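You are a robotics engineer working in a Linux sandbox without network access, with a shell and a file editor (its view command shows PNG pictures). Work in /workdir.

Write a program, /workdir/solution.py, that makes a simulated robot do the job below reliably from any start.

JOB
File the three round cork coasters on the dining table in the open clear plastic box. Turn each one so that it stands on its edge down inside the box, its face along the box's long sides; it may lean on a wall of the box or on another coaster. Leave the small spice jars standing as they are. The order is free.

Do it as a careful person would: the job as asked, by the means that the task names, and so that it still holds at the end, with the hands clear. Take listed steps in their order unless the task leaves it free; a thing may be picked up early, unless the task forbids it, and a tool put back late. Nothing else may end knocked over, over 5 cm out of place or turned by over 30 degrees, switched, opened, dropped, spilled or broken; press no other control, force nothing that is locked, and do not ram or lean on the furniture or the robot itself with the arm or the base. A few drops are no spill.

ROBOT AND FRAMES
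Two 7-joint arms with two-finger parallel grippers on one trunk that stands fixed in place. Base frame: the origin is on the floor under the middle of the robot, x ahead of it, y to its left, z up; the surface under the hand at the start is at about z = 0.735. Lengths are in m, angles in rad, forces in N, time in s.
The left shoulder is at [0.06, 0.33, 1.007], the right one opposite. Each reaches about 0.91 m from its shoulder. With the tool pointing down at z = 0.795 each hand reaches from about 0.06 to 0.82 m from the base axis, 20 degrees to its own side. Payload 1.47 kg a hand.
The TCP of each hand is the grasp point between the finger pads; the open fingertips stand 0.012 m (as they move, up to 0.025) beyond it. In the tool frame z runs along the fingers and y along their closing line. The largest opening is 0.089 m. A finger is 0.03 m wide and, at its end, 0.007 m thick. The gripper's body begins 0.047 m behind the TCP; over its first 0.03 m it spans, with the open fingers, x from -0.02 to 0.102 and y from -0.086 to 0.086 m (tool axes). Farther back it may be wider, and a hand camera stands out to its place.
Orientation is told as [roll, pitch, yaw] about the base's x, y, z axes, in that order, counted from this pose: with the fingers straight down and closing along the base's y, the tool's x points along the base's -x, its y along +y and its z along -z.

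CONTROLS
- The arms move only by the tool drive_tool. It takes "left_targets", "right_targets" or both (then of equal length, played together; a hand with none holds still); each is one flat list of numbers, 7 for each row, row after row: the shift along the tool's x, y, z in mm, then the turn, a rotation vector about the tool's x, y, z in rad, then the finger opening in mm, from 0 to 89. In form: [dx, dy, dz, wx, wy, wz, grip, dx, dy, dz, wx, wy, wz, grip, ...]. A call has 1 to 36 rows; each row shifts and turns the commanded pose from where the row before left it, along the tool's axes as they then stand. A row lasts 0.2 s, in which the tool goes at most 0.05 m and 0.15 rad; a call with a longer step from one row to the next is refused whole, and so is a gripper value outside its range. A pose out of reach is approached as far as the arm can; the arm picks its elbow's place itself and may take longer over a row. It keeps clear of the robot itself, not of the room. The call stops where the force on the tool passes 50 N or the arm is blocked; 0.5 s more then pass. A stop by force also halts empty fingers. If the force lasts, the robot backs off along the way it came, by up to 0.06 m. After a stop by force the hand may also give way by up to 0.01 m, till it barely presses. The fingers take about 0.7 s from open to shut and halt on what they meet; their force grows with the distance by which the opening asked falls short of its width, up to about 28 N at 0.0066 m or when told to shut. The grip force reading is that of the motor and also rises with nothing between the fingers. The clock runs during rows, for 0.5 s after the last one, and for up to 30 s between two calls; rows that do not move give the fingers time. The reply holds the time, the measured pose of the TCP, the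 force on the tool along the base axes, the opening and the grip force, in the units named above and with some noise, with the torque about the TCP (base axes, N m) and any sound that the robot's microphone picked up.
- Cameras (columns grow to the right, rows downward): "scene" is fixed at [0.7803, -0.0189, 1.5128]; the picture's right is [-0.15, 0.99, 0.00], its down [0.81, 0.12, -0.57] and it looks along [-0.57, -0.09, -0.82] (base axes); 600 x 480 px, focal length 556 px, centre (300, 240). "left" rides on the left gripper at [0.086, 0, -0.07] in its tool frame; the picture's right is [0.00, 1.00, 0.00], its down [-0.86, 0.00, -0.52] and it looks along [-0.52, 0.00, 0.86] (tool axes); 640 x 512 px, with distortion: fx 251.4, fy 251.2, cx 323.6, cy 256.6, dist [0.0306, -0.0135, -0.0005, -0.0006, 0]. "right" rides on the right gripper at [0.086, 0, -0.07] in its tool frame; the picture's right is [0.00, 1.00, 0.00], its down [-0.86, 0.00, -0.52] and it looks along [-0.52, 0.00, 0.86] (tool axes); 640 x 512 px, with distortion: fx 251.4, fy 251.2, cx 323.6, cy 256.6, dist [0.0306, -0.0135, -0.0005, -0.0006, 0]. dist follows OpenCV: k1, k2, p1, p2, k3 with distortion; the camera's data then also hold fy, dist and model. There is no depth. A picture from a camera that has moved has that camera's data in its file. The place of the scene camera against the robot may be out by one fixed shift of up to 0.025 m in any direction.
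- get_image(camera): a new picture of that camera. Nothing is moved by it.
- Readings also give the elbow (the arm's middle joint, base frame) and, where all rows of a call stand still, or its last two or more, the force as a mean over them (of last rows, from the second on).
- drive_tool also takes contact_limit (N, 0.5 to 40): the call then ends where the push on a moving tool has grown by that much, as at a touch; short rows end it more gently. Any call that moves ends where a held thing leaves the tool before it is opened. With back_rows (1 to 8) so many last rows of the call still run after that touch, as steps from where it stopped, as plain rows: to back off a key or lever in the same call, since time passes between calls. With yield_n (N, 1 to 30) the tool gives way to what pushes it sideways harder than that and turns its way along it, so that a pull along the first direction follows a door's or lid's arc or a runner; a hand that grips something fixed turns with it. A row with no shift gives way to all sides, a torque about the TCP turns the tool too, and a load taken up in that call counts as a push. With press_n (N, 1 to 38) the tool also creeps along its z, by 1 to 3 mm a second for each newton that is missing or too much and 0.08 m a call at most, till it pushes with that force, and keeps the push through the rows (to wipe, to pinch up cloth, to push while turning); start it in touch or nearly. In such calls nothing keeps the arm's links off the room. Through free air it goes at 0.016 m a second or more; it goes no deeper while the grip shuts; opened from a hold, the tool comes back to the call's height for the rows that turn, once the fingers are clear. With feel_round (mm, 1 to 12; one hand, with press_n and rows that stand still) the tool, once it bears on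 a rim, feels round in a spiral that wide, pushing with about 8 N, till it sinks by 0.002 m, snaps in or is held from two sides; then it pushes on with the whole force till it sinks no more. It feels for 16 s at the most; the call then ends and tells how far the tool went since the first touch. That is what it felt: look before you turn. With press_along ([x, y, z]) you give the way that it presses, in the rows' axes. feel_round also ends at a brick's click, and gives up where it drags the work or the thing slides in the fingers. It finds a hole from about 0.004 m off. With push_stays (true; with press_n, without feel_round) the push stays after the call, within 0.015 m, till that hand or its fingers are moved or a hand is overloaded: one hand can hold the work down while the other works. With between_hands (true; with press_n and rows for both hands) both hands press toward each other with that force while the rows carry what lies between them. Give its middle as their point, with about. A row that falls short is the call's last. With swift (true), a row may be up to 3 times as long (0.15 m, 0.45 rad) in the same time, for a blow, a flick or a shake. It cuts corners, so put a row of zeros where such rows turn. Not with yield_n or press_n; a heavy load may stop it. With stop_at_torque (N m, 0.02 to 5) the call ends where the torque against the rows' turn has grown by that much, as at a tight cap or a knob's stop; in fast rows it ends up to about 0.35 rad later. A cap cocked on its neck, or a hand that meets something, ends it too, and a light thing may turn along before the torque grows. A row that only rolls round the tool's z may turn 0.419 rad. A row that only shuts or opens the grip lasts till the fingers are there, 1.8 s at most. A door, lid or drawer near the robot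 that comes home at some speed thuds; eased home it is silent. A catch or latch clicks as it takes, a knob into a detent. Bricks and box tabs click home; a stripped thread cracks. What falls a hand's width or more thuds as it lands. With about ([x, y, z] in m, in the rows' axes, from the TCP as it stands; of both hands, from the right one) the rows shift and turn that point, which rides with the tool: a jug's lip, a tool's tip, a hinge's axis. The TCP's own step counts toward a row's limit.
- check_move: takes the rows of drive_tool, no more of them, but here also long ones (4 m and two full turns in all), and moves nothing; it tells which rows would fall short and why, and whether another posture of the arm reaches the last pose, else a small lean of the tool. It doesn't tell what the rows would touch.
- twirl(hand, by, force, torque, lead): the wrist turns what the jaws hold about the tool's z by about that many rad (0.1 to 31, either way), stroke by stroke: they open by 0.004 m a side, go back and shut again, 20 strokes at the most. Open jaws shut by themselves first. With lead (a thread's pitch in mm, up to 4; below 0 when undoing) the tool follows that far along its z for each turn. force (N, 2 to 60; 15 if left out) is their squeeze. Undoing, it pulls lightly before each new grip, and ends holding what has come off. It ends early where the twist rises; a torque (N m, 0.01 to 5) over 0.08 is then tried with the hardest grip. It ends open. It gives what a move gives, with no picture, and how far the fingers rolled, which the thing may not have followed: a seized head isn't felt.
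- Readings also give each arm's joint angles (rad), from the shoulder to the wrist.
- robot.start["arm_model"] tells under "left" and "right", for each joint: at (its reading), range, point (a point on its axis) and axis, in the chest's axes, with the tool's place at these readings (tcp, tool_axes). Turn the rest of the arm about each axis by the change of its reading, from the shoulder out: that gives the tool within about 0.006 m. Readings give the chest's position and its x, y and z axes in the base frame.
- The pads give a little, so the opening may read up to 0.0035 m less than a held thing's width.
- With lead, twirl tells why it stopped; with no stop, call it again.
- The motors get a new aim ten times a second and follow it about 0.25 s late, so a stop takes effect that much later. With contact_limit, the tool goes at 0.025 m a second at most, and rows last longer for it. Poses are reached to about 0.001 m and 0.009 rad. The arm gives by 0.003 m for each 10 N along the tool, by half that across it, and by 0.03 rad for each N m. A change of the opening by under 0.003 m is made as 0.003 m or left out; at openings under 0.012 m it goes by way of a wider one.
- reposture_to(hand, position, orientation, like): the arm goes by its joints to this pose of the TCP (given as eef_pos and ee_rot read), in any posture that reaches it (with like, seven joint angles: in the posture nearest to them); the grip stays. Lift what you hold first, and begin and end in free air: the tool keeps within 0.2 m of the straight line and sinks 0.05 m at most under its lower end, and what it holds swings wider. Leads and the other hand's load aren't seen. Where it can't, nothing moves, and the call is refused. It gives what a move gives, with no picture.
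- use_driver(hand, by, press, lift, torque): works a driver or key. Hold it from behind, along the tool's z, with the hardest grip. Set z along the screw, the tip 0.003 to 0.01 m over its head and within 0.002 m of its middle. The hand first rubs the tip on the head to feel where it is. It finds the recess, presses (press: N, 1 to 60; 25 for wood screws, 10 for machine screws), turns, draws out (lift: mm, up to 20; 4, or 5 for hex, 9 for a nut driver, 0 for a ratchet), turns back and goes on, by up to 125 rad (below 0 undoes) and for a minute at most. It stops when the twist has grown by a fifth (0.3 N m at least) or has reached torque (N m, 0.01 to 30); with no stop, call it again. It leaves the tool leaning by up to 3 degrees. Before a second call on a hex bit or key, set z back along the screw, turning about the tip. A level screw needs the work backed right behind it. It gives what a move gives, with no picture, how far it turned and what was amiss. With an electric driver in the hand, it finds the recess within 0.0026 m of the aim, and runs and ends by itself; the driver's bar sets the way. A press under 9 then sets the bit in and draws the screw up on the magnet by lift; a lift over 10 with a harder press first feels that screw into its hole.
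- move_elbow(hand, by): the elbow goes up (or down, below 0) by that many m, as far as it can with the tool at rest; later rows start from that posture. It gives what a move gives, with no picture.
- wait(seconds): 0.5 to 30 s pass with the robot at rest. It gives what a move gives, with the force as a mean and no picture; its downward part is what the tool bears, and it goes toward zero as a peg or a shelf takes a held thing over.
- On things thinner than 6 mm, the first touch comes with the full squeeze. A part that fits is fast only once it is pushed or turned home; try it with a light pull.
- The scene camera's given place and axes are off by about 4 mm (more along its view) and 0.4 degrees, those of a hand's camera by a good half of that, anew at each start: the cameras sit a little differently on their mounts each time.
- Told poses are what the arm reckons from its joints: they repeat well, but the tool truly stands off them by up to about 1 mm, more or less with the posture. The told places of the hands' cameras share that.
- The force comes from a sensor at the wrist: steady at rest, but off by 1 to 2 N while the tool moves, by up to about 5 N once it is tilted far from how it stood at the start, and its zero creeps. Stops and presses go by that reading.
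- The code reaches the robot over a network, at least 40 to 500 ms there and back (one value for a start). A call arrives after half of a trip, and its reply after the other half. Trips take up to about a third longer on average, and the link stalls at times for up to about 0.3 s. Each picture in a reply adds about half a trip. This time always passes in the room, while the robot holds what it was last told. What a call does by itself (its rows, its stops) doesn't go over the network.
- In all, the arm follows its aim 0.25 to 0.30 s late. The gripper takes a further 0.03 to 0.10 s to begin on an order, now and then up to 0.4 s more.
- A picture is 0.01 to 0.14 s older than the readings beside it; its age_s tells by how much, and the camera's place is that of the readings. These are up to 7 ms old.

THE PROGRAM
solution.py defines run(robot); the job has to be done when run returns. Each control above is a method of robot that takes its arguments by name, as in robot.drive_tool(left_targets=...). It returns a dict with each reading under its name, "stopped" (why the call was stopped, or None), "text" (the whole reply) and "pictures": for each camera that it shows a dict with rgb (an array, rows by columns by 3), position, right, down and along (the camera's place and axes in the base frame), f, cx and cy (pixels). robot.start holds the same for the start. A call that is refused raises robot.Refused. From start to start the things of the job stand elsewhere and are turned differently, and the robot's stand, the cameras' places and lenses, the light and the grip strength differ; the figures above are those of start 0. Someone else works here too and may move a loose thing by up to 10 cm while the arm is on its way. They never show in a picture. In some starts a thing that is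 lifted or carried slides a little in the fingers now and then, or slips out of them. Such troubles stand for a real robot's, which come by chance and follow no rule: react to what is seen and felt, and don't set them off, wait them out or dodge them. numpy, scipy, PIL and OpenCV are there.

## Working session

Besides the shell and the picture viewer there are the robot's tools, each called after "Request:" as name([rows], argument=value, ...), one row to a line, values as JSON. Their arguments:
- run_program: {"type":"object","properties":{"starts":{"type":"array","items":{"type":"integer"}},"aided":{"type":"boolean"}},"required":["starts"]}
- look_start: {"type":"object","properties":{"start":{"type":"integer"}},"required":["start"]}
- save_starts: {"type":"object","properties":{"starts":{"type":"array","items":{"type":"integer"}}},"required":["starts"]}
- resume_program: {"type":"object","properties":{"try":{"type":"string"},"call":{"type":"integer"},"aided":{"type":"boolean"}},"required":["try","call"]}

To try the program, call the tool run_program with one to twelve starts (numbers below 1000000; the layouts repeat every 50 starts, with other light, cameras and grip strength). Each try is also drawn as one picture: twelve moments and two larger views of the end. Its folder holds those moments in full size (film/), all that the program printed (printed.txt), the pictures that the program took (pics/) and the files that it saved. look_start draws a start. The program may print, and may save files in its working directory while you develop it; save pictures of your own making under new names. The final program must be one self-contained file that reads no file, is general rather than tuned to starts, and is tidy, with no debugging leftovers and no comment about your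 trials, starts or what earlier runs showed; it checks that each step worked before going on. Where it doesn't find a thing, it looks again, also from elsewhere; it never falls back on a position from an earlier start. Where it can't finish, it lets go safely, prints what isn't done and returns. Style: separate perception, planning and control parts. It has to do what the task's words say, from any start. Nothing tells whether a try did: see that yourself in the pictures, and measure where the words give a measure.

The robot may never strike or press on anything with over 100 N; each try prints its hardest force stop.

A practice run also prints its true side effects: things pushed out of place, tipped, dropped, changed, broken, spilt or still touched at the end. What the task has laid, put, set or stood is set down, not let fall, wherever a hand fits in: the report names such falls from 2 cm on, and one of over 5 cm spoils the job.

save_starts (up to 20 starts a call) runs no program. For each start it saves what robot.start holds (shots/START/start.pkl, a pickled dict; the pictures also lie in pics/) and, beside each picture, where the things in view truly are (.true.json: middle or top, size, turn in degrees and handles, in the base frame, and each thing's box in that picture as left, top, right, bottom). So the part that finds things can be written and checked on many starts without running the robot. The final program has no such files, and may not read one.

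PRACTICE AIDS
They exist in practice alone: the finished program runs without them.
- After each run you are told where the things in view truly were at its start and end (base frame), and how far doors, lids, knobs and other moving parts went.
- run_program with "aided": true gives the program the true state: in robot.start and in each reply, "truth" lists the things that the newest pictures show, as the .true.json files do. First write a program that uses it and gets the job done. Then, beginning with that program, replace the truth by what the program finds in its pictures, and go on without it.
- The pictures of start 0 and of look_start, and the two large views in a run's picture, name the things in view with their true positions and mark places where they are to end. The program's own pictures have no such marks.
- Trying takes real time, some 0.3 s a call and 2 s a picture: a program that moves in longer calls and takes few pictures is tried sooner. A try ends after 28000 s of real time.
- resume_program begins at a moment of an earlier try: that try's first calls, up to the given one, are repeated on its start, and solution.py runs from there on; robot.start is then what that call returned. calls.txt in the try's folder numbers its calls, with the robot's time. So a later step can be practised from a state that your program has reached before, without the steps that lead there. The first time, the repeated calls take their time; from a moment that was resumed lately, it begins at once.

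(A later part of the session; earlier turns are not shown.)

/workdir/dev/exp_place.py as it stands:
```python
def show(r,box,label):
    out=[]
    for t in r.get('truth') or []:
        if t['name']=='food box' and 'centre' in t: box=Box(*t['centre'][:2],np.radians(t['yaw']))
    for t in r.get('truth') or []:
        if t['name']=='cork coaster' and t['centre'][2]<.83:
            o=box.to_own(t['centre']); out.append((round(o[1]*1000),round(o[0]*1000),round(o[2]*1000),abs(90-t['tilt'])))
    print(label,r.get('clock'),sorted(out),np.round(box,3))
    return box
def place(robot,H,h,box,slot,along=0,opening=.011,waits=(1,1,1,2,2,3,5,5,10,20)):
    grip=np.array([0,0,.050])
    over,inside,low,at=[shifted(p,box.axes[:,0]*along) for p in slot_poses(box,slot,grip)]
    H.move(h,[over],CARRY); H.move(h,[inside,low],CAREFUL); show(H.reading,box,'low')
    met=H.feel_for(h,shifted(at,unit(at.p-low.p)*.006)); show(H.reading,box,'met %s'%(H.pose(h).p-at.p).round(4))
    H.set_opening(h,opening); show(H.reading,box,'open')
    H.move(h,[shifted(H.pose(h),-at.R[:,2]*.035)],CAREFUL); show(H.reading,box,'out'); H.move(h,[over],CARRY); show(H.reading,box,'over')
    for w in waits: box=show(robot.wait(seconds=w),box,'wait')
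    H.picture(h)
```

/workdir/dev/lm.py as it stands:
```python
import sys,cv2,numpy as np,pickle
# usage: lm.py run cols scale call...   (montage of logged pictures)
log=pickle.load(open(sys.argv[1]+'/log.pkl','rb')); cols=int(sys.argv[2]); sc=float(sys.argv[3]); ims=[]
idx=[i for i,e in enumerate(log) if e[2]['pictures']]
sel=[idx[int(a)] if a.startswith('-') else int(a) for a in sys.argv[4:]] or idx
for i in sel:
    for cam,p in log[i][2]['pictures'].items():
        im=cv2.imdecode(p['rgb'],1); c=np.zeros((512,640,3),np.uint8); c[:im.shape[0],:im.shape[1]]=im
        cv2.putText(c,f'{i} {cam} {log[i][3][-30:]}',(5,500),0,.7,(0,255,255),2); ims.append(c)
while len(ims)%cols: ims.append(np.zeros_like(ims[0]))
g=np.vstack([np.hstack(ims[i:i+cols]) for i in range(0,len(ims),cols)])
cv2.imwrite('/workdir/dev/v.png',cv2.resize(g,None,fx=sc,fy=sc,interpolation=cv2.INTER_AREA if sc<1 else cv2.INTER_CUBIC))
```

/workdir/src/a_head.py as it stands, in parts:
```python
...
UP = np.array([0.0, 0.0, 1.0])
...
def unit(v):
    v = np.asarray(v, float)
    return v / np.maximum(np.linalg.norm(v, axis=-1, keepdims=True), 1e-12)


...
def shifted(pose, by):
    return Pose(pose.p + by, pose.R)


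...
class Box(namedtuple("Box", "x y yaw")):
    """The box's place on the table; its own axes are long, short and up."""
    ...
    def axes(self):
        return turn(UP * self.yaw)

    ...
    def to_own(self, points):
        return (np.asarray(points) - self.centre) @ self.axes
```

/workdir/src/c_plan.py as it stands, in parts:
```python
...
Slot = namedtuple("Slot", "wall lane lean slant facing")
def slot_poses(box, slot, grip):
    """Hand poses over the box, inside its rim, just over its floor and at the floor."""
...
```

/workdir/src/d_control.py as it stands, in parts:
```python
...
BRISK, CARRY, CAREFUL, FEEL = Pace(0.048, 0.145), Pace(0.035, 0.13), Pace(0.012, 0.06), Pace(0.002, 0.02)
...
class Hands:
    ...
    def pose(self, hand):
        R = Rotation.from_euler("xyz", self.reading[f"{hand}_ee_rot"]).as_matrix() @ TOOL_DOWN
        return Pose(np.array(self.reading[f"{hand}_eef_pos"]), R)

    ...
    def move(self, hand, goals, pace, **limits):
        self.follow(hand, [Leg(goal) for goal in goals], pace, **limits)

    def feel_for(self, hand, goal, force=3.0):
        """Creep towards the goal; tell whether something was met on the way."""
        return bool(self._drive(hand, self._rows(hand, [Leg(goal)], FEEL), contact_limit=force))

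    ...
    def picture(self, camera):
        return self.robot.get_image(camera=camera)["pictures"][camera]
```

Request:
run_program(starts=[0,2,3,4], aided=true)

```text
start 0: the program ran to its end; ended at 170 s after 77 calls; force stops 0; side effects: none; picture: runs/009_start0/film.png
truly, at the start (base frame, m): cork coaster middle [0.37, -0.05, 0.834], turned 90.0 degrees; food box top [0.513, -0.037, 0.739], turned -62.0 degrees; cork coaster middle [0.45, 0.13, 0.834], turned 90.0 degrees; cork coaster middle [0.45, -0.25, 0.834], turned 90.0 degrees; spice jar middle [0.45, 0.13, 0.781], turned 90.0 degrees; spice jar middle [0.45, -0.25, 0.781], turned 90.0 degrees; autumn mug middle [0.588, -0.539, 0.788], turned -130.0 degrees; food box middle [0.513, -0.037, 0.765], turned -62.0 degrees; spice jar middle [0.37, -0.05, 0.781], turned 90.0 degrees; plastic box lid middle [0.625, -0.675, 0.988], turned 130.0 degrees; round trivet middle [0.772, -0.189, 0.739], turned 90.0 degrees
truly, at the end (base frame, m): cork coaster middle [0.483, -0.054, 0.785], turned 160.0 degrees; food box top [0.512, -0.037, 0.739], turned -62.0 degrees; cork coaster middle [0.541, -0.02, 0.785], turned -17.0 degrees; cork coaster middle [0.487, -0.045, 0.785], turned -41.0 degrees; lid middle [0.45, -0.25, 0.823], turned 90.0 degrees; spice jar middle [0.45, -0.25, 0.781], turned 90.0 degrees; plastic box lid middle [0.625, -0.675, 0.988], turned 130.0 degrees; autumn mug middle [0.588, -0.539, 0.788], turned -130.0 degrees; lid middle [0.45, 0.13, 0.823], turned 90.0 degrees; spice jar middle [0.45, 0.13, 0.781], turned 90.0 degrees; plastic tub middle [0.445, -0.76, 0.805], turned 90.0 degrees; oilcloth clip middle [0.232, -0.63, 0.723], turned 90.0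 degrees; lid middle [0.37, -0.05, 0.823], turned 90.0 degrees
left [0.45  0.13  0.834] az -67 cost 1.41
width 0.006 27.1
  slot [ 1.     0.028  0.122 -0.209  1.   ] grip [-0.0018 -0.0012  0.0497]
  met True stopped in row 12 (left hand): the force on the tool changed by as much as was asked; the commanded pose now lies on the row's line, as far along as the tool got [-0.0009 -0.0005 -0.0006]
  placed [-0.0023  0.0341  0.785 ] -18.0 81 [0.732, 0.839] box [ 0.513 -0.037 -1.082] -62.0
left [ 0.37  -0.05   0.834] az -81 cost 2.13
width 0.006 27.4
  slot [-1.     0.028  0.122  0.    -1.   ] grip [-0.0009  0.0006  0.0495]
  met True stopped in row 13 (left hand): the force on the tool changed by as much as was asked; the commanded pose now lies on the row's line, as far along as the tool got [ 0.001  -0.0004 -0.0007]
  placed [ 0.0009 -0.0345  0.785 ] 160.0 82 [0.732, 0.839] box [ 0.513 -0.037 -1.082] -62.0
right [ 0.45  -0.25   0.834] az 57 cost 2.15
width 0.006 27.1
  slot [-1.     0.015  0.087  0.209 -1.   ] grip [ 0.0003 -0.0002  0.0501]
  met True stopped in row 4 (right hand): the force on the tool changed by as much as was asked; the commanded pose now lies on the row's line, as far along as the tool got [-0.0015 -0.0004  0.0149]
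  placed [-0.0047 -0.0258  0.785 ] -41.0 101 [0.722, 0.848] box [ 0.512 -0.037 -1.082] -62.0
WAIT 2 [([0.001, -0.034, 0.785], 82), ([-0.001, 0.034, 0.785], 81), ([-0.005, -0.026, 0.785], 101)]
WAIT 5 [([0.001, -0.034, 0.785], 82), ([-0.001, 0.034, 0.785], 81), ([-0.005, -0.026, 0.785], 101)]
WAIT 10 [([0.001, -0.034, 0.785], 82), ([-0.001, 0.034, 0.785], 81), ([-0.005, -0.026, 0.785], 101)]
WAIT 20 [([0.001, -0.034, 0.785], 82), ([-0.001, 0.034, 0.785], 81), ([-0.005, -0.026, 0.785], 101)]
FINAL [([0.001, -0.034, 0.785], 82, np.float64(42.0)), ([-0.001, 0.034, 0.785], 81, np.float64(45.0)), ([-0.005, -0.026, 0.785], 101, np.float64(21.0))]

start 2: the program ran to its end; ended at 165 s after 79 calls; force stops 0; side effects: none; picture: runs/009_start2/film.png
truly, at the start (base frame, m): cork coaster middle [0.37, 0.0, 0.834], turned 90.0 degrees; food box top [0.522, 0.023, 0.739], turned 155.0 degrees; cork coaster middle [0.45, 0.18, 0.834], turned 90.0 degrees; cork coaster middle [0.45, -0.2, 0.834], turned 90.0 degrees; spice jar middle [0.45, -0.2, 0.781], turned 90.0 degrees; spice jar middle [0.45, 0.18, 0.781], turned 90.0 degrees; spice jar middle [0.37, 0.0, 0.781], turned 90.0 degrees; food box middle [0.522, 0.023, 0.765], turned 155.0 degrees; autumn mug middle [0.588, -0.489, 0.788], turned -130.0 degrees
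truly, at the end (base frame, m): cork coaster middle [0.508, -0.007, 0.784], turned -149.0 degrees; food box top [0.522, 0.022, 0.739], turned 155.0 degrees; cork coaster middle [0.534, 0.054, 0.785], turned 138.0 degrees; cork coaster middle [0.515, -0.004, 0.785], turned 0.0 degrees; plastic box lid middle [0.625, -0.625, 0.988], turned 130.0 degrees; lid middle [0.45, -0.2, 0.823], turned 90.0 degrees; autumn mug middle [0.588, -0.489, 0.788], turned -130.0 degrees; lid middle [0.45, 0.18, 0.823], turned 90.0 degrees; spice jar middle [0.45, -0.2, 0.781], turned 90.0 degrees; spice jar middle [0.45, 0.18, 0.781], turned 90.0 degrees; plastic tub middle [0.445, -0.71, 0.805], turned 90.0 degrees; steel roasting pan middle [0.71, -0.725, 0.937], turned 130.0 degrees
left [0.45  0.18  0.834] az -66 cost 1.44
width 0.006 19.2
  slot [-1.     0.028  0.122  0.     1.   ] grip [-0.0004 -0.0006  0.0503]
  met True stopped in row 13 (left hand): the force on the tool changed by as much as was asked; the commanded pose now lies on the row's line, as far along as the tool got [-0.0009 -0.0007 -0.0002]
  placed [ 0.0022 -0.0332  0.785 ] 139.0 99 [0.722, 0.848] box [0.522 0.024 2.705] 155.0
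left [0.37  0.    0.834] az -82 cost 2.27
width 0.006 19.4
  slot [1.    0.028 0.122 0.    1.   ] grip [0.001  0.0001 0.0542]
  met True stopped in row 10 (left hand): the force on the tool changed by as much as was asked; the commanded pose now lies on the row's line, as far along as the tool got [-0.0001 -0.0012  0.0042]
  placed [5.00e-04 3.44e-02 7.85e-01] -168.0 83 [0.732, 0.839] box [0.522 0.023 2.705] 155.0
right [ 0.45  -0.2    0.834] az 63 cost 2.15
width 0.006 19.7
  slot [1.    0.016 0.087 0.    1.   ] grip [0.0068 0.001  0.0545]
  met True stopped in row 6 (right hand): the force on the tool changed by as much as was asked; the commanded pose now lies on the row's line, as far along as the tool got [ 0.     -0.0011  0.0096]
  placed [-0.0046  0.0265  0.785 ] 0.0 103 [0.722, 0.847] box [0.522 0.022 2.705] 155.0
WAIT 2 [([0.0, 0.032, 0.784], 77), ([0.003, -0.034, 0.785], 99), ([-0.005, 0.027, 0.785], 103)]
WAIT 5 [([0.0, 0.032, 0.784], 77), ([0.003, -0.034, 0.785], 99), ([-0.005, 0.027, 0.785], 103)]
WAIT 10 [([0.0, 0.032, 0.784], 77), ([0.003, -0.034, 0.785], 99), ([-0.005, 0.027, 0.785], 103)]
WAIT 20 [([0.0, 0.032, 0.784], 77), ([0.003, -0.034, 0.785], 99), ([-0.005, 0.027, 0.785], 103)]
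FINAL [([0.0, 0.032, 0.784], 77, np.float64(56.0)), ([0.003, -0.034, 0.785], 99, np.float64(163.0)), ([-0.005, 0.027, 0.785], 103, np.float64(25.0))]

start 3: the program ran to its end; ended at 167 s after 76 calls; force stops 0; side effects: none; picture: runs/009_start3/film.png
truly, at the start (base frame, m): cork coaster middle [0.37, 0.05, 0.834], turned 90.0 degrees; food box top [0.553, 0.208, 0.739], turned -90.0 degrees; cork coaster middle [0.45, 0.23, 0.834], turned 90.0 degrees; cork coaster middle [0.45, -0.15, 0.834], turned 90.0 degrees; spice jar middle [0.45, -0.15, 0.781], turned 90.0 degrees; spice jar middle [0.37, 0.05, 0.781], turned 90.0 degrees; spice jar middle [0.45, 0.23, 0.781], turned 90.0 degrees; autumn mug middle [0.588, -0.439, 0.788], turned -130.0 degrees; food box middle [0.553, 0.208, 0.765], turned -90.0 degrees; round trivet middle [0.772, -0.089, 0.739], turned 90.0 degrees
truly, at the end (base frame, m): cork coaster middle [0.586, 0.208, 0.785], turned -49.0 degrees; food box top [0.553, 0.208, 0.739], turned -90.0 degrees; cork coaster middle [0.519, 0.211, 0.785], turned -107.0 degrees; cork coaster middle [0.527, 0.203, 0.785], turned -38.0 degrees; plastic box lid middle [0.625, -0.575, 0.988], turned 130.0 degrees; lid middle [0.45, 0.23, 0.823], turned 90.0 degrees; autumn mug middle [0.588, -0.439, 0.788], turned -130.0 degrees; spice jar middle [0.45, 0.23, 0.781], turned 90.0 degrees; plastic tub middle [0.445, -0.66, 0.805], turned 90.0 degrees; lid middle [0.45, -0.15, 0.823], turned 90.0 degrees; food box middle [0.553, 0.208, 0.765], turned -90.0 degrees; spice jar middle [0.45, -0.15, 0.781], turned 90.0 degrees; steel roasting pan middle [0.71, -0.675, 0.937], turned 130.0 degrees; lid middle [0.37, 0.05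, 0.823], turned 90.0 degrees; copper roasting pan middle [0.71, -0.675, 0.859], turned 130.0 degrees
left [0.45  0.23  0.834] az -59 cost 1.39
width 0.0061 27.2
  slot [-1.     0.028  0.122  0.     1.   ] grip [-0.0006 -0.0001  0.0492]
  met True stopped in row 13 (left hand): the force on the tool changed by as much as was asked; the commanded pose now lies on the row's line, as far along as the tool got [ 0.0002 -0.0005 -0.    ]
  placed [-0.003 -0.034  0.785] -104.0 97 [0.722, 0.848] box [ 0.553  0.208 -1.571] -90.0
left [0.37  0.05  0.834] az -82 cost 2.19
width 0.0061 26.3
  slot [1.    0.028 0.122 0.    1.   ] grip [-0.     -0.0006  0.05  ]
  met True stopped in row 12 (left hand): the force on the tool changed by as much as was asked; the commanded pose now lies on the row's line, as far along as the tool got [-0.0009  0.0005 -0.0005]
  placed [0.    0.033 0.785] -49.0 82 [0.732, 0.839] box [ 0.553  0.208 -1.571] -90.0
right [ 0.45  -0.15   0.834] az 70 cost 2.27
width 0.0061 27.3
  slot [-1.     0.015  0.087  0.209 -1.   ] grip [ 0.0046 -0.0002  0.0528]
  met True stopped in row 7 (right hand): the force on the tool changed by as much as was asked; the commanded pose now lies on the row's line, as far along as the tool got [-0.0007  0.0002  0.01  ]
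  placed [ 0.005 -0.026  0.785] -38.0 102 [0.732, 0.838] box [ 0.553  0.208 -1.571] -90.0
WAIT 2 [([0.0, 0.033, 0.785], 82), ([-0.003, -0.034, 0.785], 99), ([0.005, -0.026, 0.785], 102)]
WAIT 5 [([0.0, 0.033, 0.785], 82), ([-0.003, -0.034, 0.785], 99), ([0.005, -0.026, 0.785], 102)]
WAIT 10 [([0.0, 0.033, 0.785], 82), ([-0.003, -0.034, 0.785], 99), ([0.005, -0.026, 0.785], 102)]
WAIT 20 [([0.0, 0.033, 0.785], 82), ([-0.003, -0.034, 0.785], 99), ([0.005, -0.026, 0.785], 102)]
FINAL [([0.0, 0.033, 0.785], 82, np.float64(41.0)), ([-0.003, -0.034, 0.785], 99, np.float64(163.0)), ([0.005, -0.026, 0.785], 102, np.float64(52.0))]

start 4: the program ran to its end; ended at 192 s after 79 calls; force stops 0; side effects: none; picture: runs/009_start4/film.png
truly, at the start (base frame, m): cork coaster middle [0.37, -0.05, 0.834], turned 90.0 degrees; food box top [0.506, -0.115, 0.739], turned -173.0 degrees; cork coaster middle [0.45, 0.13, 0.834], turned 90.0 degrees; cork coaster middle [0.45, -0.25, 0.834], turned 90.0 degrees; spice jar middle [0.45, 0.13, 0.781], turned 90.0 degrees; spice jar middle [0.37, -0.05, 0.781], turned 90.0 degrees; spice jar middle [0.45, -0.25, 0.781], turned 90.0 degrees; food box middle [0.506, -0.115, 0.765], turned -173.0 degrees; autumn mug middle [0.588, -0.539, 0.788], turned -130.0 degrees; plastic box lid middle [0.625, -0.675, 0.988], turned 130.0 degrees
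truly, at the end (base frame, m): cork coaster middle [0.502, -0.082, 0.785], turned -37.0 degrees; food box top [0.506, -0.115, 0.739], turned -173.0 degrees; cork coaster middle [0.502, -0.093, 0.786], turned -175.0 degrees; cork coaster middle [0.517, -0.148, 0.785], turned 20.0 degrees; lid middle [0.45, -0.25, 0.823], turned 90.0 degrees; spice jar middle [0.45, -0.25, 0.781], turned 90.0 degrees; plastic box lid middle [0.625, -0.675, 0.988], turned 130.0 degrees; autumn mug middle [0.588, -0.539, 0.788], turned -130.0 degrees; lid middle [0.45, 0.13, 0.823], turned 90.0 degrees; spice jar middle [0.45, 0.13, 0.781], turned 90.0 degrees; plastic tub middle [0.445, -0.76, 0.805], turned 90.0 degrees; food box middle [0.506, -0.115, 0.765], turned -173.0 degrees; lid middle [0.37, -0.05, 0.823], turned 90.0 degrees
right [ 0.45  -0.25   0.834] az 57 cost 1.43
width 0.006 20.2
  slot [1.    0.028 0.122 0.    1.   ] grip [0.0012 0.0005 0.051 ]
  met True stopped in row 10 (right hand): the force on the tool changed by as much as was asked; the commanded pose now lies on the row's line, as far along as the tool got [ 0.0005 -0.0008  0.0028]
  placed [2.00e-04 3.42e-02 7.86e-01] 17.0 97 [0.72, 0.851] box [ 0.507 -0.116 -3.019] -173.0
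right [ 0.37  -0.05   0.834] az 82 cost 2.14
width 0.006 20.9
  slot [-1.     0.028  0.122  0.     1.   ] grip [0.0015 0.0002 0.0492]
  met True stopped in row 8 (right hand): the force on the tool changed by as much as was asked; the commanded pose now lies on the row's line, as far along as the tool got [0.0004 0.0014 0.006 ]
  placed [-2.00e-04 -3.42e-02  7.85e-01] -36.0 82 [0.732, 0.839] box [ 0.507 -0.116 -3.019] -173.0
left [0.45  0.13  0.834] az -67 cost 2.15
width 0.006 20.3
  slot [-1.     0.015  0.087  0.     1.   ] grip [ 0.0307 -0.0008  0.0649]
  met True stopped in row 11 (left hand): the force on the tool changed by as much as was asked; the commanded pose now lies on the row's line, as far along as the tool got [ 0.0006 -0.0001  0.0007]
  placed [ 0.0013 -0.0223  0.786 ] -175.0 92 [0.719, 0.853] box [ 0.506 -0.115 -3.019] -173.0
WAIT 2 [([-0.0, -0.033, 0.785], 81), ([0.001, -0.022, 0.786], 92), ([-0.007, 0.034, 0.785], 97)]
WAIT 5 [([-0.0, -0.033, 0.785], 81), ([0.001, -0.022, 0.786], 92), ([-0.007, 0.034, 0.785], 97)]
WAIT 10 [([-0.0, -0.033, 0.785], 81), ([0.001, -0.022, 0.786], 92), ([-0.007, 0.034, 0.785], 97)]
WAIT 20 [([-0.0, -0.033, 0.785], 81), ([0.001, -0.022, 0.786], 92), ([-0.007, 0.034, 0.785], 97)]
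FINAL [([-0.0, -0.033, 0.785], 81, np.float64(136.0)), ([0.001, -0.022, 0.786], 92, np.float64(178.0)), ([-0.007, 0.034, 0.785], 97, np.float64(13.0))]
```

```bash
cd /workdir && ls runs/009_start4; python - <<'E'
import pickle,numpy as np
from scipy.spatial.transform import Rotation
TD=np.diag([-1.,1,-1])
for s in (0,2,3,4):
    log=pickle.load(open(f'runs/009_start{s}/log.pkl','rb')); print('start',s)
    for i,(n,k,r,tag) in enumerate(log):
        if n!='drive_tool': continue
        h='left' if 'left_targets' in k else 'right'
        if k[h+'_targets'][-1]!=0: continue
        R=Rotation.from_euler('xyz',r[h+'_ee_rot']).as_matrix()@TD; p=np.array(r[h+'_eef_pos'])
        T=[t for t in r.get('truth') or [] if t['name']=='cork coaster']
        t=min(T,key=lambda t:np.linalg.norm(t['centre']-p)) if T else None
        print(i,h,r['clock'],len(k[h+'_targets'])//7,'grip',(R.T@(t['centre']-p)*1000).round(1) if t else None,'yaw',t and t['yaw'],'F',r[h+'_contact_force'],r[h+'_width'],r[h+'_gripper_force'],'STOP' if r['stopped'] else '')
E
```

```text
calls.txt
film
film.png
log.pkl
pics
printed.txt
solution.py
trace.txt
start 0
17 left 31.2 2 grip [-0.   0.1 49.7] yaw 90.0 F [-3.9, -0.7, 4.3] 0.006 27.1 
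18 left 32.9 5 grip [-0.   1.1 49. ] yaw 90.0 F [-4.2, -0.9, 3.8] 0.006 26.7 
20 left 38.4 23 grip [-0.9 -0.8 49.5] yaw -27.0 F [-0.9, -0.2, 0.5] 0.006 26.8 
22 left 42.1 14 grip [-2.  -0.8 49.7] yaw -27.0 F [-0.9, 0.1, 0.9] 0.006 27.7 
24 left 45.4 12 grip [-1.9 -0.9 49.9] yaw -29.0 F [-1.0, 0.1, 1.1] 0.006 27.5 STOP
37 left 65.5 2 grip [ 0.2  0.2 49.9] yaw 90.0 F [-3.4, -0.4, 4.0] 0.006 27.4 
38 left 67.2 5 grip [ 0.3  0.4 49.8] yaw 90.0 F [-3.7, -0.3, 3.5] 0.006 27.5 
40 left 75.3 36 grip [-1.7 -0.2 49.5] yaw 133.0 F [-1.8, 0.0, 1.5] 0.006 27.2 
41 left 80.0 20 grip [-0.9  0.6 49.5] yaw 156.0 F [-0.1, 0.0, -0.4] 0.006 26.9 
43 left 83.7 14 grip [-0.7  0.8 49. ] yaw 156.0 F [-0.3, -0.1, -0.5] 0.006 27.0 
45 left 87.2 13 grip [-0.1  0.6 49.4] yaw 157.0 F [-0.6, 0.4, 0.0] 0.006 27.5 STOP
58 right 107.3 2 grip [ 0.  -0.3 50.3] yaw 90.0 F [-0.2, -0.2, 0.0] 0.006 27.1 
59 right 109.0 5 grip [ 0.2  0.3 50.4] yaw 90.0 F [-0.1, -0.1, -0.3] 0.006 27.0 
61 right 116.7 34 grip [ 0.3 -0.2 50.1] yaw -50.0 F [0.2, -0.2, 0.2] 0.006 27.4 
63 right 120.4 14 grip [ 1.  -0.1 50.7] yaw -49.0 F [0.4, -0.1, 0.3] 0.006 27.3 
65 right 122.1 12 grip [ 0.4 -0.3 50.9] yaw -49.0 F [0.3, -0.3, 0.6] 0.006 27.3 STOP
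start 2
17 left 28.7 2 grip [-0.1 -0.  50. ] yaw 90.0 F [-0.5, 0.2, 0.0] 0.006 19.2 
18 left 30.3 5 grip [ 0.1  0.2 49.8] yaw 90.0 F [-0.3, 0.1, -0.2] 0.006 19.1 
20 left 38.2 36 grip [-0.7 -0.6 50. ] yaw 155.0 F [0.2, -0.1, 0.0] 0.006 19.4 
21 left 41.3 13 grip [-0.4 -0.6 50.3] yaw 141.0 F [-0.1, 0.2, -0.2] 0.006 18.5 
23 left 44.8 14 grip [ 0.2  0.1 49.5] yaw 141.0 F [0.0, 0.1, 0.0] 0.006 19.4 
25 left 48.0 13 grip [ 0.  -0.5 49.7] yaw 140.0 F [0.1, 0.2, 0.0] 0.006 19.0 STOP
38 left 65.9 2 grip [ 0.9 -0.1 49.9] yaw 90.0 F [-0.7, -0.1, 0.4] 0.006 19.4 
39 left 67.4 5 grip [ 1.4 -0.1 49.8] yaw 90.0 F [-0.6, 0.1, -0.2] 0.006 19.6 
41 left 75.3 36 grip [ 1.3  0.3 50.5] yaw 150.0 F [0.0, 0.0, -0.1] 0.006 19.3 
42 left 78.3 12 grip [ 1.   0.1 54.2] yaw -167.0 F [0.4, -0.3, -0.4] 0.006 19.4 
44 left 81.8 14 grip [ 0.7  0.1 58.3] yaw -168.0 F [0.2, -0.1, -0.1] 0.006 19.2 
46 left 84.4 13 grip [ 1.5  0.5 59.1] yaw -168.0 F [0.3, -0.1, 0.2] 0.006 19.6 STOP
59 right 102.1 2 grip [-0.3 -0.1 50.2] yaw 90.0 F [-1.0, 1.5, 0.0] 0.006 19.7 
60 right 103.7 5 grip [ 0.2  0.3 50.3] yaw 90.0 F [-1.2, 1.4, 0.1] 0.006 18.8 
62 right 111.6 36 grip [ 7.2  0.4 55.1] yaw -22.0 F [-0.1, 0.0, 0.5] 0.006 19.4 
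63 right 113.2 5 grip [ 6.8  1.  54.5] yaw -18.0 F [0.2, 0.1, 0.4] 0.006 19.4 
65 right 116.6 14 grip [ 6.8  0.9 59.1] yaw -18.0 F [0.2, 0.0, 0.0] 0.006 19.2 
67 right 118.5 12 grip [ 6.2  0.5 58.9] yaw -18.0 F [-0.1, 0.3, 0.2] 0.006 19.4 STOP
start 3
17 left 33.1 2 grip [-0.5  0.2 49.4] yaw 90.0 F [-0.6, 0.4, 0.0] 0.0061 27.2 
18 left 35.0 5 grip [-0.9  0.  49.1] yaw 91.0 F [-0.5, 0.6, 0.1] 0.0061 27.0 
20 left 42.1 31 grip [-0.6 -0.1 49.2] yaw -101.0 F [0.0, -0.1, -0.1] 0.0061 27.0 
22 left 45.8 14 grip [-1.1 -0.1 49.3] yaw -101.0 F [-0.1, 0.1, 0.0] 0.0061 26.7 
24 left 49.1 13 grip [-0.2 -0.4 48.8] yaw -101.0 F [-0.2, 0.2, 0.2] 0.0061 27.2 STOP
37 left 68.1 2 grip [-0.3 -0.1 50. ] yaw 90.0 F [-0.3, 0.0, -0.4] 0.0061 26.3 
38 left 69.8 5 grip [-0.5  0.  50.2] yaw 90.0 F [-0.1, 0.1, 0.0] 0.0061 27.4 
40 left 76.0 26 grip [-0.  -0.6 50. ] yaw -48.0 F [0.4, -0.2, -0.1] 0.0061 26.6 
42 left 79.7 14 grip [ 0.2  0.5 50.1] yaw -48.0 F [0.0, 0.4, -0.4] 0.0061 27.6 
44 left 82.9 12 grip [ 0.3  0.2 50.1] yaw -47.0 F [0.3, 0.3, 0.6] 0.0061 27.3 STOP
57 right 103.9 2 grip [ 0.2 -0.  50.4] yaw 90.0 F [-0.1, -0.4, 0.0] 0.0061 27.3 
58 right 105.6 5 grip [ 0.5 -0.2 50.9] yaw 90.0 F [0.1, -0.4, -0.2] 0.0061 26.8 
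60 right 112.1 28 grip [ 4.6 -0.2 52.8] yaw -72.0 F [0.1, -0.3, -0.3] 0.0061 27.6 
62 right 115.8 14 grip [ 4.4  0.1 52.6] yaw -73.0 F [0.2, -0.3, -0.1] 0.0061 27.1 
64 right 118.1 12 grip [ 3.8 -0.4 52.9] yaw -73.0 F [0.0, -0.4, 0.6] 0.0061 27.1 STOP
start 4
17 right 35.1 2 grip [ 0.1 -0.4 50.3] yaw 90.0 F [-7.0, -3.5, 1.8] 0.006 20.2 
18 right 37.0 5 grip [ 0.5 -0.2 50.7] yaw 90.0 F [-6.8, -3.4, 1.4] 0.006 9.0 
20 right 45.7 36 grip [ 1.   0.5 50.3] yaw 0.0 F [-1.5, -0.9, -0.2] 0.006 19.7 
21 right 48.8 11 grip [ 1.2  0.4 50. ] yaw 17.0 F [-0.4, -0.5, -0.1] 0.006 20.4 
23 right 53.0 14 grip [ 1.3  0.4 53.4] yaw 16.0 F [-0.7, -0.4, -0.5] 0.006 20.1 
25 right 56.4 12 grip [ 1.4  0.1 53.5] yaw 17.0 F [-1.0, -0.5, 0.7] 0.006 20.2 STOP
38 right 78.6 2 grip [-0.1 -0.5 49.3] yaw 90.0 F [-6.2, -2.7, 1.7] 0.006 20.9 
39 right 80.5 5 grip [-0.4  0.7 49.1] yaw 90.0 F [-6.4, -2.3, 1.5] 0.006 20.2 
41 right 89.1 36 grip [ 1.1  0.6 48.9] yaw 13.0 F [-0.6, -0.2, -0.3] 0.006 20.7 
42 right 91.8 9 grip [ 1.5  0.2 49.2] yaw -32.0 F [0.0, -0.2, -0.5] 0.006 19.7 
44 right 96.0 14 grip [ 1.2  0.7 55.9] yaw -33.0 F [-0.1, -0.1, 0.0] 0.006 20.1 
46 right 99.0 12 grip [ 0.8  0.7 56. ] yaw -35.0 F [0.2, 0.5, 0.1] 0.006 20.1 STOP
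59 left 121.5 2 grip [-0.4 -0.4 49.9] yaw 90.0 F [-0.7, 1.4, -1.0] 0.006 20.3 
60 left 123.4 5 grip [ 0.2  0.5 49.8] yaw 90.0 F [-0.5, 1.2, -1.3] 0.006 19.7 
62 left 132.0 36 grip [29.9 -1.2 64.3] yaw -165.0 F [-0.2, 0.6, -0.5] 0.006 20.1 
63 left 134.3 7 grip [30.7 -0.8 64.9] yaw -176.0 F [0.2, 0.4, -0.4] 0.006 20.1 
65 left 138.3 13 grip [29.4 -3.7 65.2] yaw -172.0 F [0.0, 0.4, -0.2] 0.0057 19.8 
67 left 141.9 12 grip [29.1 -4.3 66. ] yaw -171.0 F [0.4, 0.0, 0.3] 0.0057 19.9 STOP
```

View /workdir/runs/009_start4/film.png

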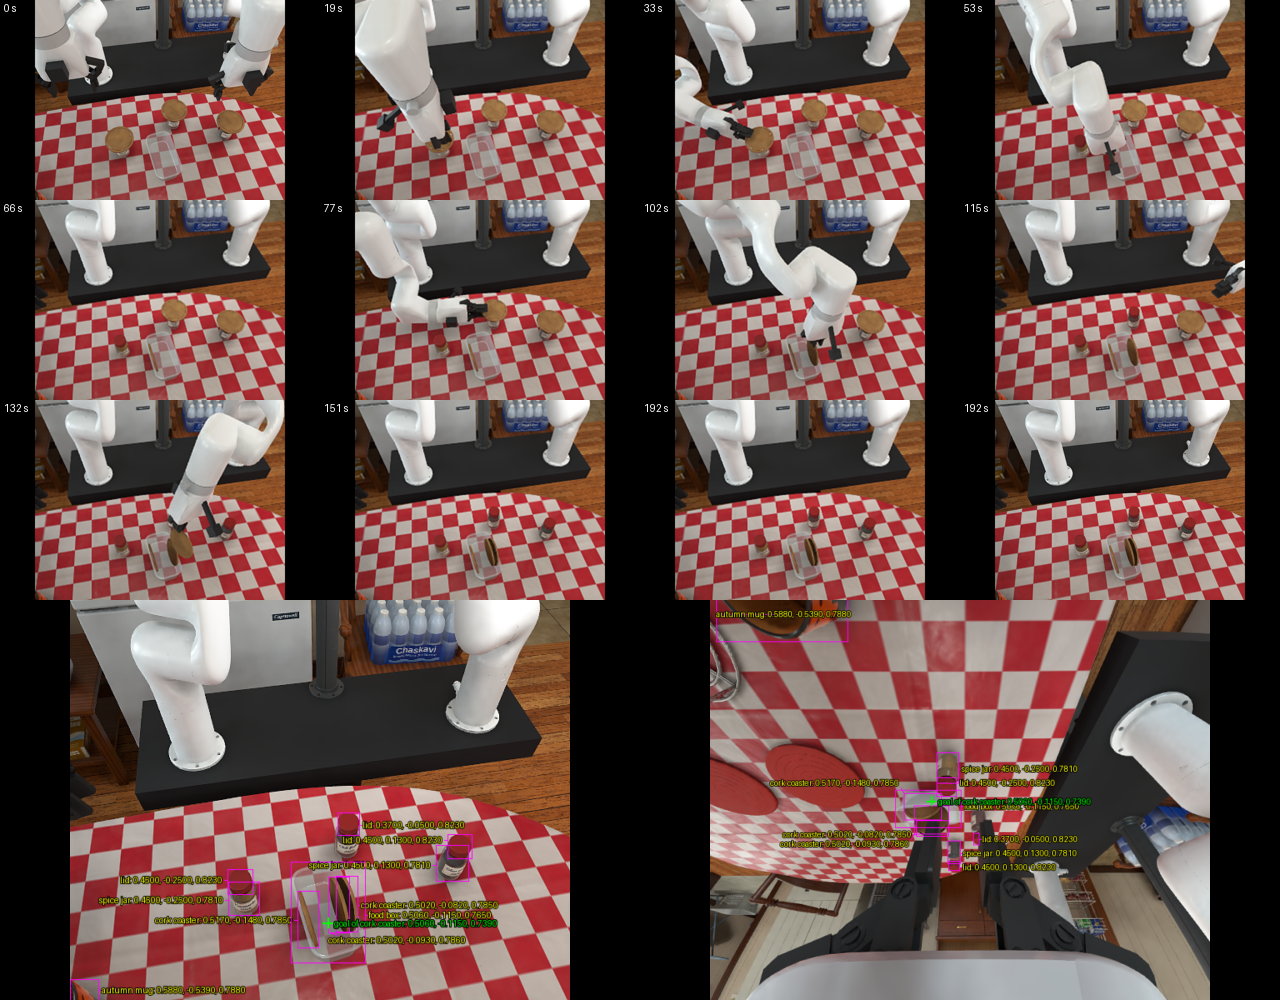

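```bash
cd /workdir && cat > dev/e.py <<'E'
def run(robot):
    h='right'; H=Hands(robot); H.opening={'right':0,'left':.024}; H.picture(h)
    box=show(robot.wait(seconds=1),Box(.513,-.037,-1.082),'w'); grip=np.array([0,0,.0505])
    for lane,deg,slant,along in ((.009,5,0,0),(.011,5,0,0),(.013,5,0,0),(.015,5,0,0),(.015,5,.2,.018),(.015,5,.2,-.018),(.015,5,.4,.018),(.015,5,.4,-.018)):
        th=np.radians(deg)
        over,inside,low,at=[shifted(p,box.axes[:,0]*along) for p in slot_poses(box,Slot(-1,lane,th,slant,-1),grip)]
        H.move(h,[inside,shifted(low,UP*.005)],CAREFUL)
        H.feel_for(h,shifted(at,unit(at.p-low.p)*.006),2.0); box=show(H.reading,box,'%s met %s tcp %s F %s'%((lane,deg,slant,along),(H.pose(h).p-at.p).round(4),box.to_own(H.pose(h).p).round(4),H.reading[h+'_contact_force']))
        if lane==.009: H.picture(h); H.picture('scene')
        H.move(h,[inside],CAREFUL); box=show(H.reading,box,'   up')
E
cat src/a_head.py src/c_plan.py src/d_control.py dev/exp_place.py dev/e.py > solution.py; sed -n 58,66p runs/009_start0/calls.txt | cut -c1-150
```

```text
58 107.3 s drive_tool
59 109.0 s drive_tool
60 109.1 s get_image
61 116.7 s drive_tool
62 116.8 s get_image
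63 120.4 s drive_tool
64 120.6 s get_image
65 122.1 s drive_tool
66 123.4 s drive_tool
```

Request:
resume_program(try="009_start0", call=61, aided=true)

```text
start 0: the program ran to its end; ended at 171 s after 28 calls; force stops 0; side effects: coaster is still touched; picture: runs/010_start0/film.png
truly, at the start (base frame, m): cork coaster middle [0.37, -0.05, 0.834], turned 90.0 degrees; food box top [0.513, -0.037, 0.739], turned -62.0 degrees; cork coaster middle [0.45, 0.13, 0.834], turned 90.0 degrees; cork coaster middle [0.45, -0.25, 0.834], turned 90.0 degrees; spice jar middle [0.45, 0.13, 0.781], turned 90.0 degrees; spice jar middle [0.45, -0.25, 0.781], turned 90.0 degrees; autumn mug middle [0.588, -0.539, 0.788], turned -130.0 degrees; food box middle [0.513, -0.037, 0.765], turned -62.0 degrees; spice jar middle [0.37, -0.05, 0.781], turned 90.0 degrees; plastic box lid middle [0.625, -0.675, 0.988], turned 130.0 degrees; round trivet middle [0.772, -0.189, 0.739], turned 90.0 degrees
truly, at the end (base frame, m): cork coaster middle [0.483, -0.054, 0.785], turned 161.0 degrees; food box top [0.512, -0.037, 0.739], turned -62.0 degrees; cork coaster middle [0.541, -0.019, 0.785], turned -17.0 degrees; cork coaster middle [0.493, -0.028, 0.826], turned -38.0 degrees; food box middle [0.512, -0.037, 0.765], turned -62.0 degrees; lid middle [0.37, -0.05, 0.823], turned 90.0 degrees; spice jar middle [0.37, -0.05, 0.781], turned 90.0 degrees; lid middle [0.45, 0.13, 0.823], turned 90.0 degrees; spice jar middle [0.45, 0.13, 0.781], turned 90.0 degrees; lid middle [0.45, -0.25, 0.823], turned 90.0 degrees; spice jar middle [0.45, -0.25, 0.781], turned 90.0 degrees; round trivet middle [0.772, -0.189, 0.739], turned 90.0 degrees
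w 118.6 [(-34, 1, 785, 8), (33, -3, 785, 9)] [ 0.513 -0.037 -1.082]
(0.009, 5, 0, 0) met [ 0.0003 -0.0003  0.0001] tcp [ 4.000e-04 -1.730e-02  8.362e-01] F [0.4, -0.4, 0.4] 125.5 [(-34, 1, 785, 8), (-13, 1, 786, 5), (33, -3, 785, 9)] [ 0.513 -0.037 -1.082]
   up 127.9 [(-34, 1, 785, 8), (-7, 0, 826, 5), (33, -3, 785, 9)] [ 0.513 -0.037 -1.082]
(0.011, 5, 0, 0) met [ 0.0003  0.0002 -0.    ] tcp [ 0.     -0.0191  0.8361] F [0.0, -0.1, 0.6] 132.8 [(-34, 1, 785, 8), (-15, 1, 786, 4), (33, -3, 785, 9)] [ 0.513 -0.037 -1.082]
   up 134.6 [(-34, 1, 785, 8), (-9, 1, 826, 5), (33, -3, 785, 9)] [ 0.513 -0.037 -1.082]
(0.013, 5, 0, 0) met [ 0.0006 -0.0002 -0.0002] tcp [ 5.000e-04 -2.110e-02  8.359e-01] F [-0.2, -0.2, 0.8] 139.7 [(-34, 1, 785, 8), (-16, 2, 786, 5), (34, -2, 785, 9)] [ 0.512 -0.037 -1.082]
   up 141.6 [(-34, 1, 785, 8), (-10, 2, 826, 5), (34, -2, 785, 9)] [ 0.512 -0.037 -1.082]
(0.015, 5, 0, 0) met [-0.0011 -0.0003  0.0134] tcp [-3.000e-04 -2.460e-02  8.495e-01] F [-0.1, -0.1, 0.2] 145.0 [(-34, 1, 785, 8), (-21, 0, 799, 5), (34, -2, 785, 9)] [ 0.512 -0.037 -1.082]
   up 146.5 [(-34, 1, 785, 8), (-13, 0, 826, 5), (34, -2, 785, 9)] [ 0.512 -0.037 -1.082]
(0.015, 5, 0.2, 0.018) met [-0.0004  0.      0.0089] tcp [ 0.0278 -0.0237  0.844 ] F [0.2, -0.6, 0.6] 151.4 [(-34, 1, 785, 8), (-20, 19, 795, 5), (34, -2, 785, 9)] [ 0.512 -0.037 -1.082]
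   up 153.0 [(-34, 1, 785, 8), (-13, 19, 826, 5), (34, -2, 785, 9)] [ 0.512 -0.037 -1.082]
(0.015, 5, 0.2, -0.018) met [-0.0008 -0.0004  0.0142] tcp [-0.0079 -0.0243  0.8493] F [0.0, -0.4, 0.8] 157.2 [(-34, 1, 785, 8), (-20, -18, 800, 5), (34, -2, 785, 9)] [ 0.512 -0.037 -1.082]
   up 158.7 [(-34, 1, 785, 8), (-13, -17, 826, 5), (34, -2, 785, 9)] [ 0.512 -0.037 -1.082]
(0.015, 5, 0.4, 0.018) met [ 0.0002 -0.0005  0.0053] tcp [ 0.0382 -0.0232  0.8375] F [-0.1, -0.5, 0.3] 164.1 [(-34, 1, 785, 8), (-19, 19, 791, 5), (34, -2, 785, 9)] [ 0.512 -0.037 -1.082]
   up 165.8 [(-34, 1, 785, 8), (-13, 19, 826, 5), (34, -2, 785, 9)] [ 0.512 -0.037 -1.082]
(0.015, 5, 0.4, -0.018) met [-0.0008 -0.0001  0.0171] tcp [ 0.0013 -0.0239  0.8493] F [-0.1, -0.3, 0.8] 169.7 [(-34, 1, 785, 8), (-20, -18, 803, 5), (34, -2, 785, 9)] [ 0.512 -0.037 -1.082]
   up 170.9 [(-34, 1, 785, 9), (-13, -17, 826, 5), (34, -2, 785, 9)] [ 0.512 -0.037 -1.082]
```

```bash
cd /workdir; python dev/lm.py runs/009_start4 3 0.8 19 22 24 61 64 66
```

```text
(no output)
```

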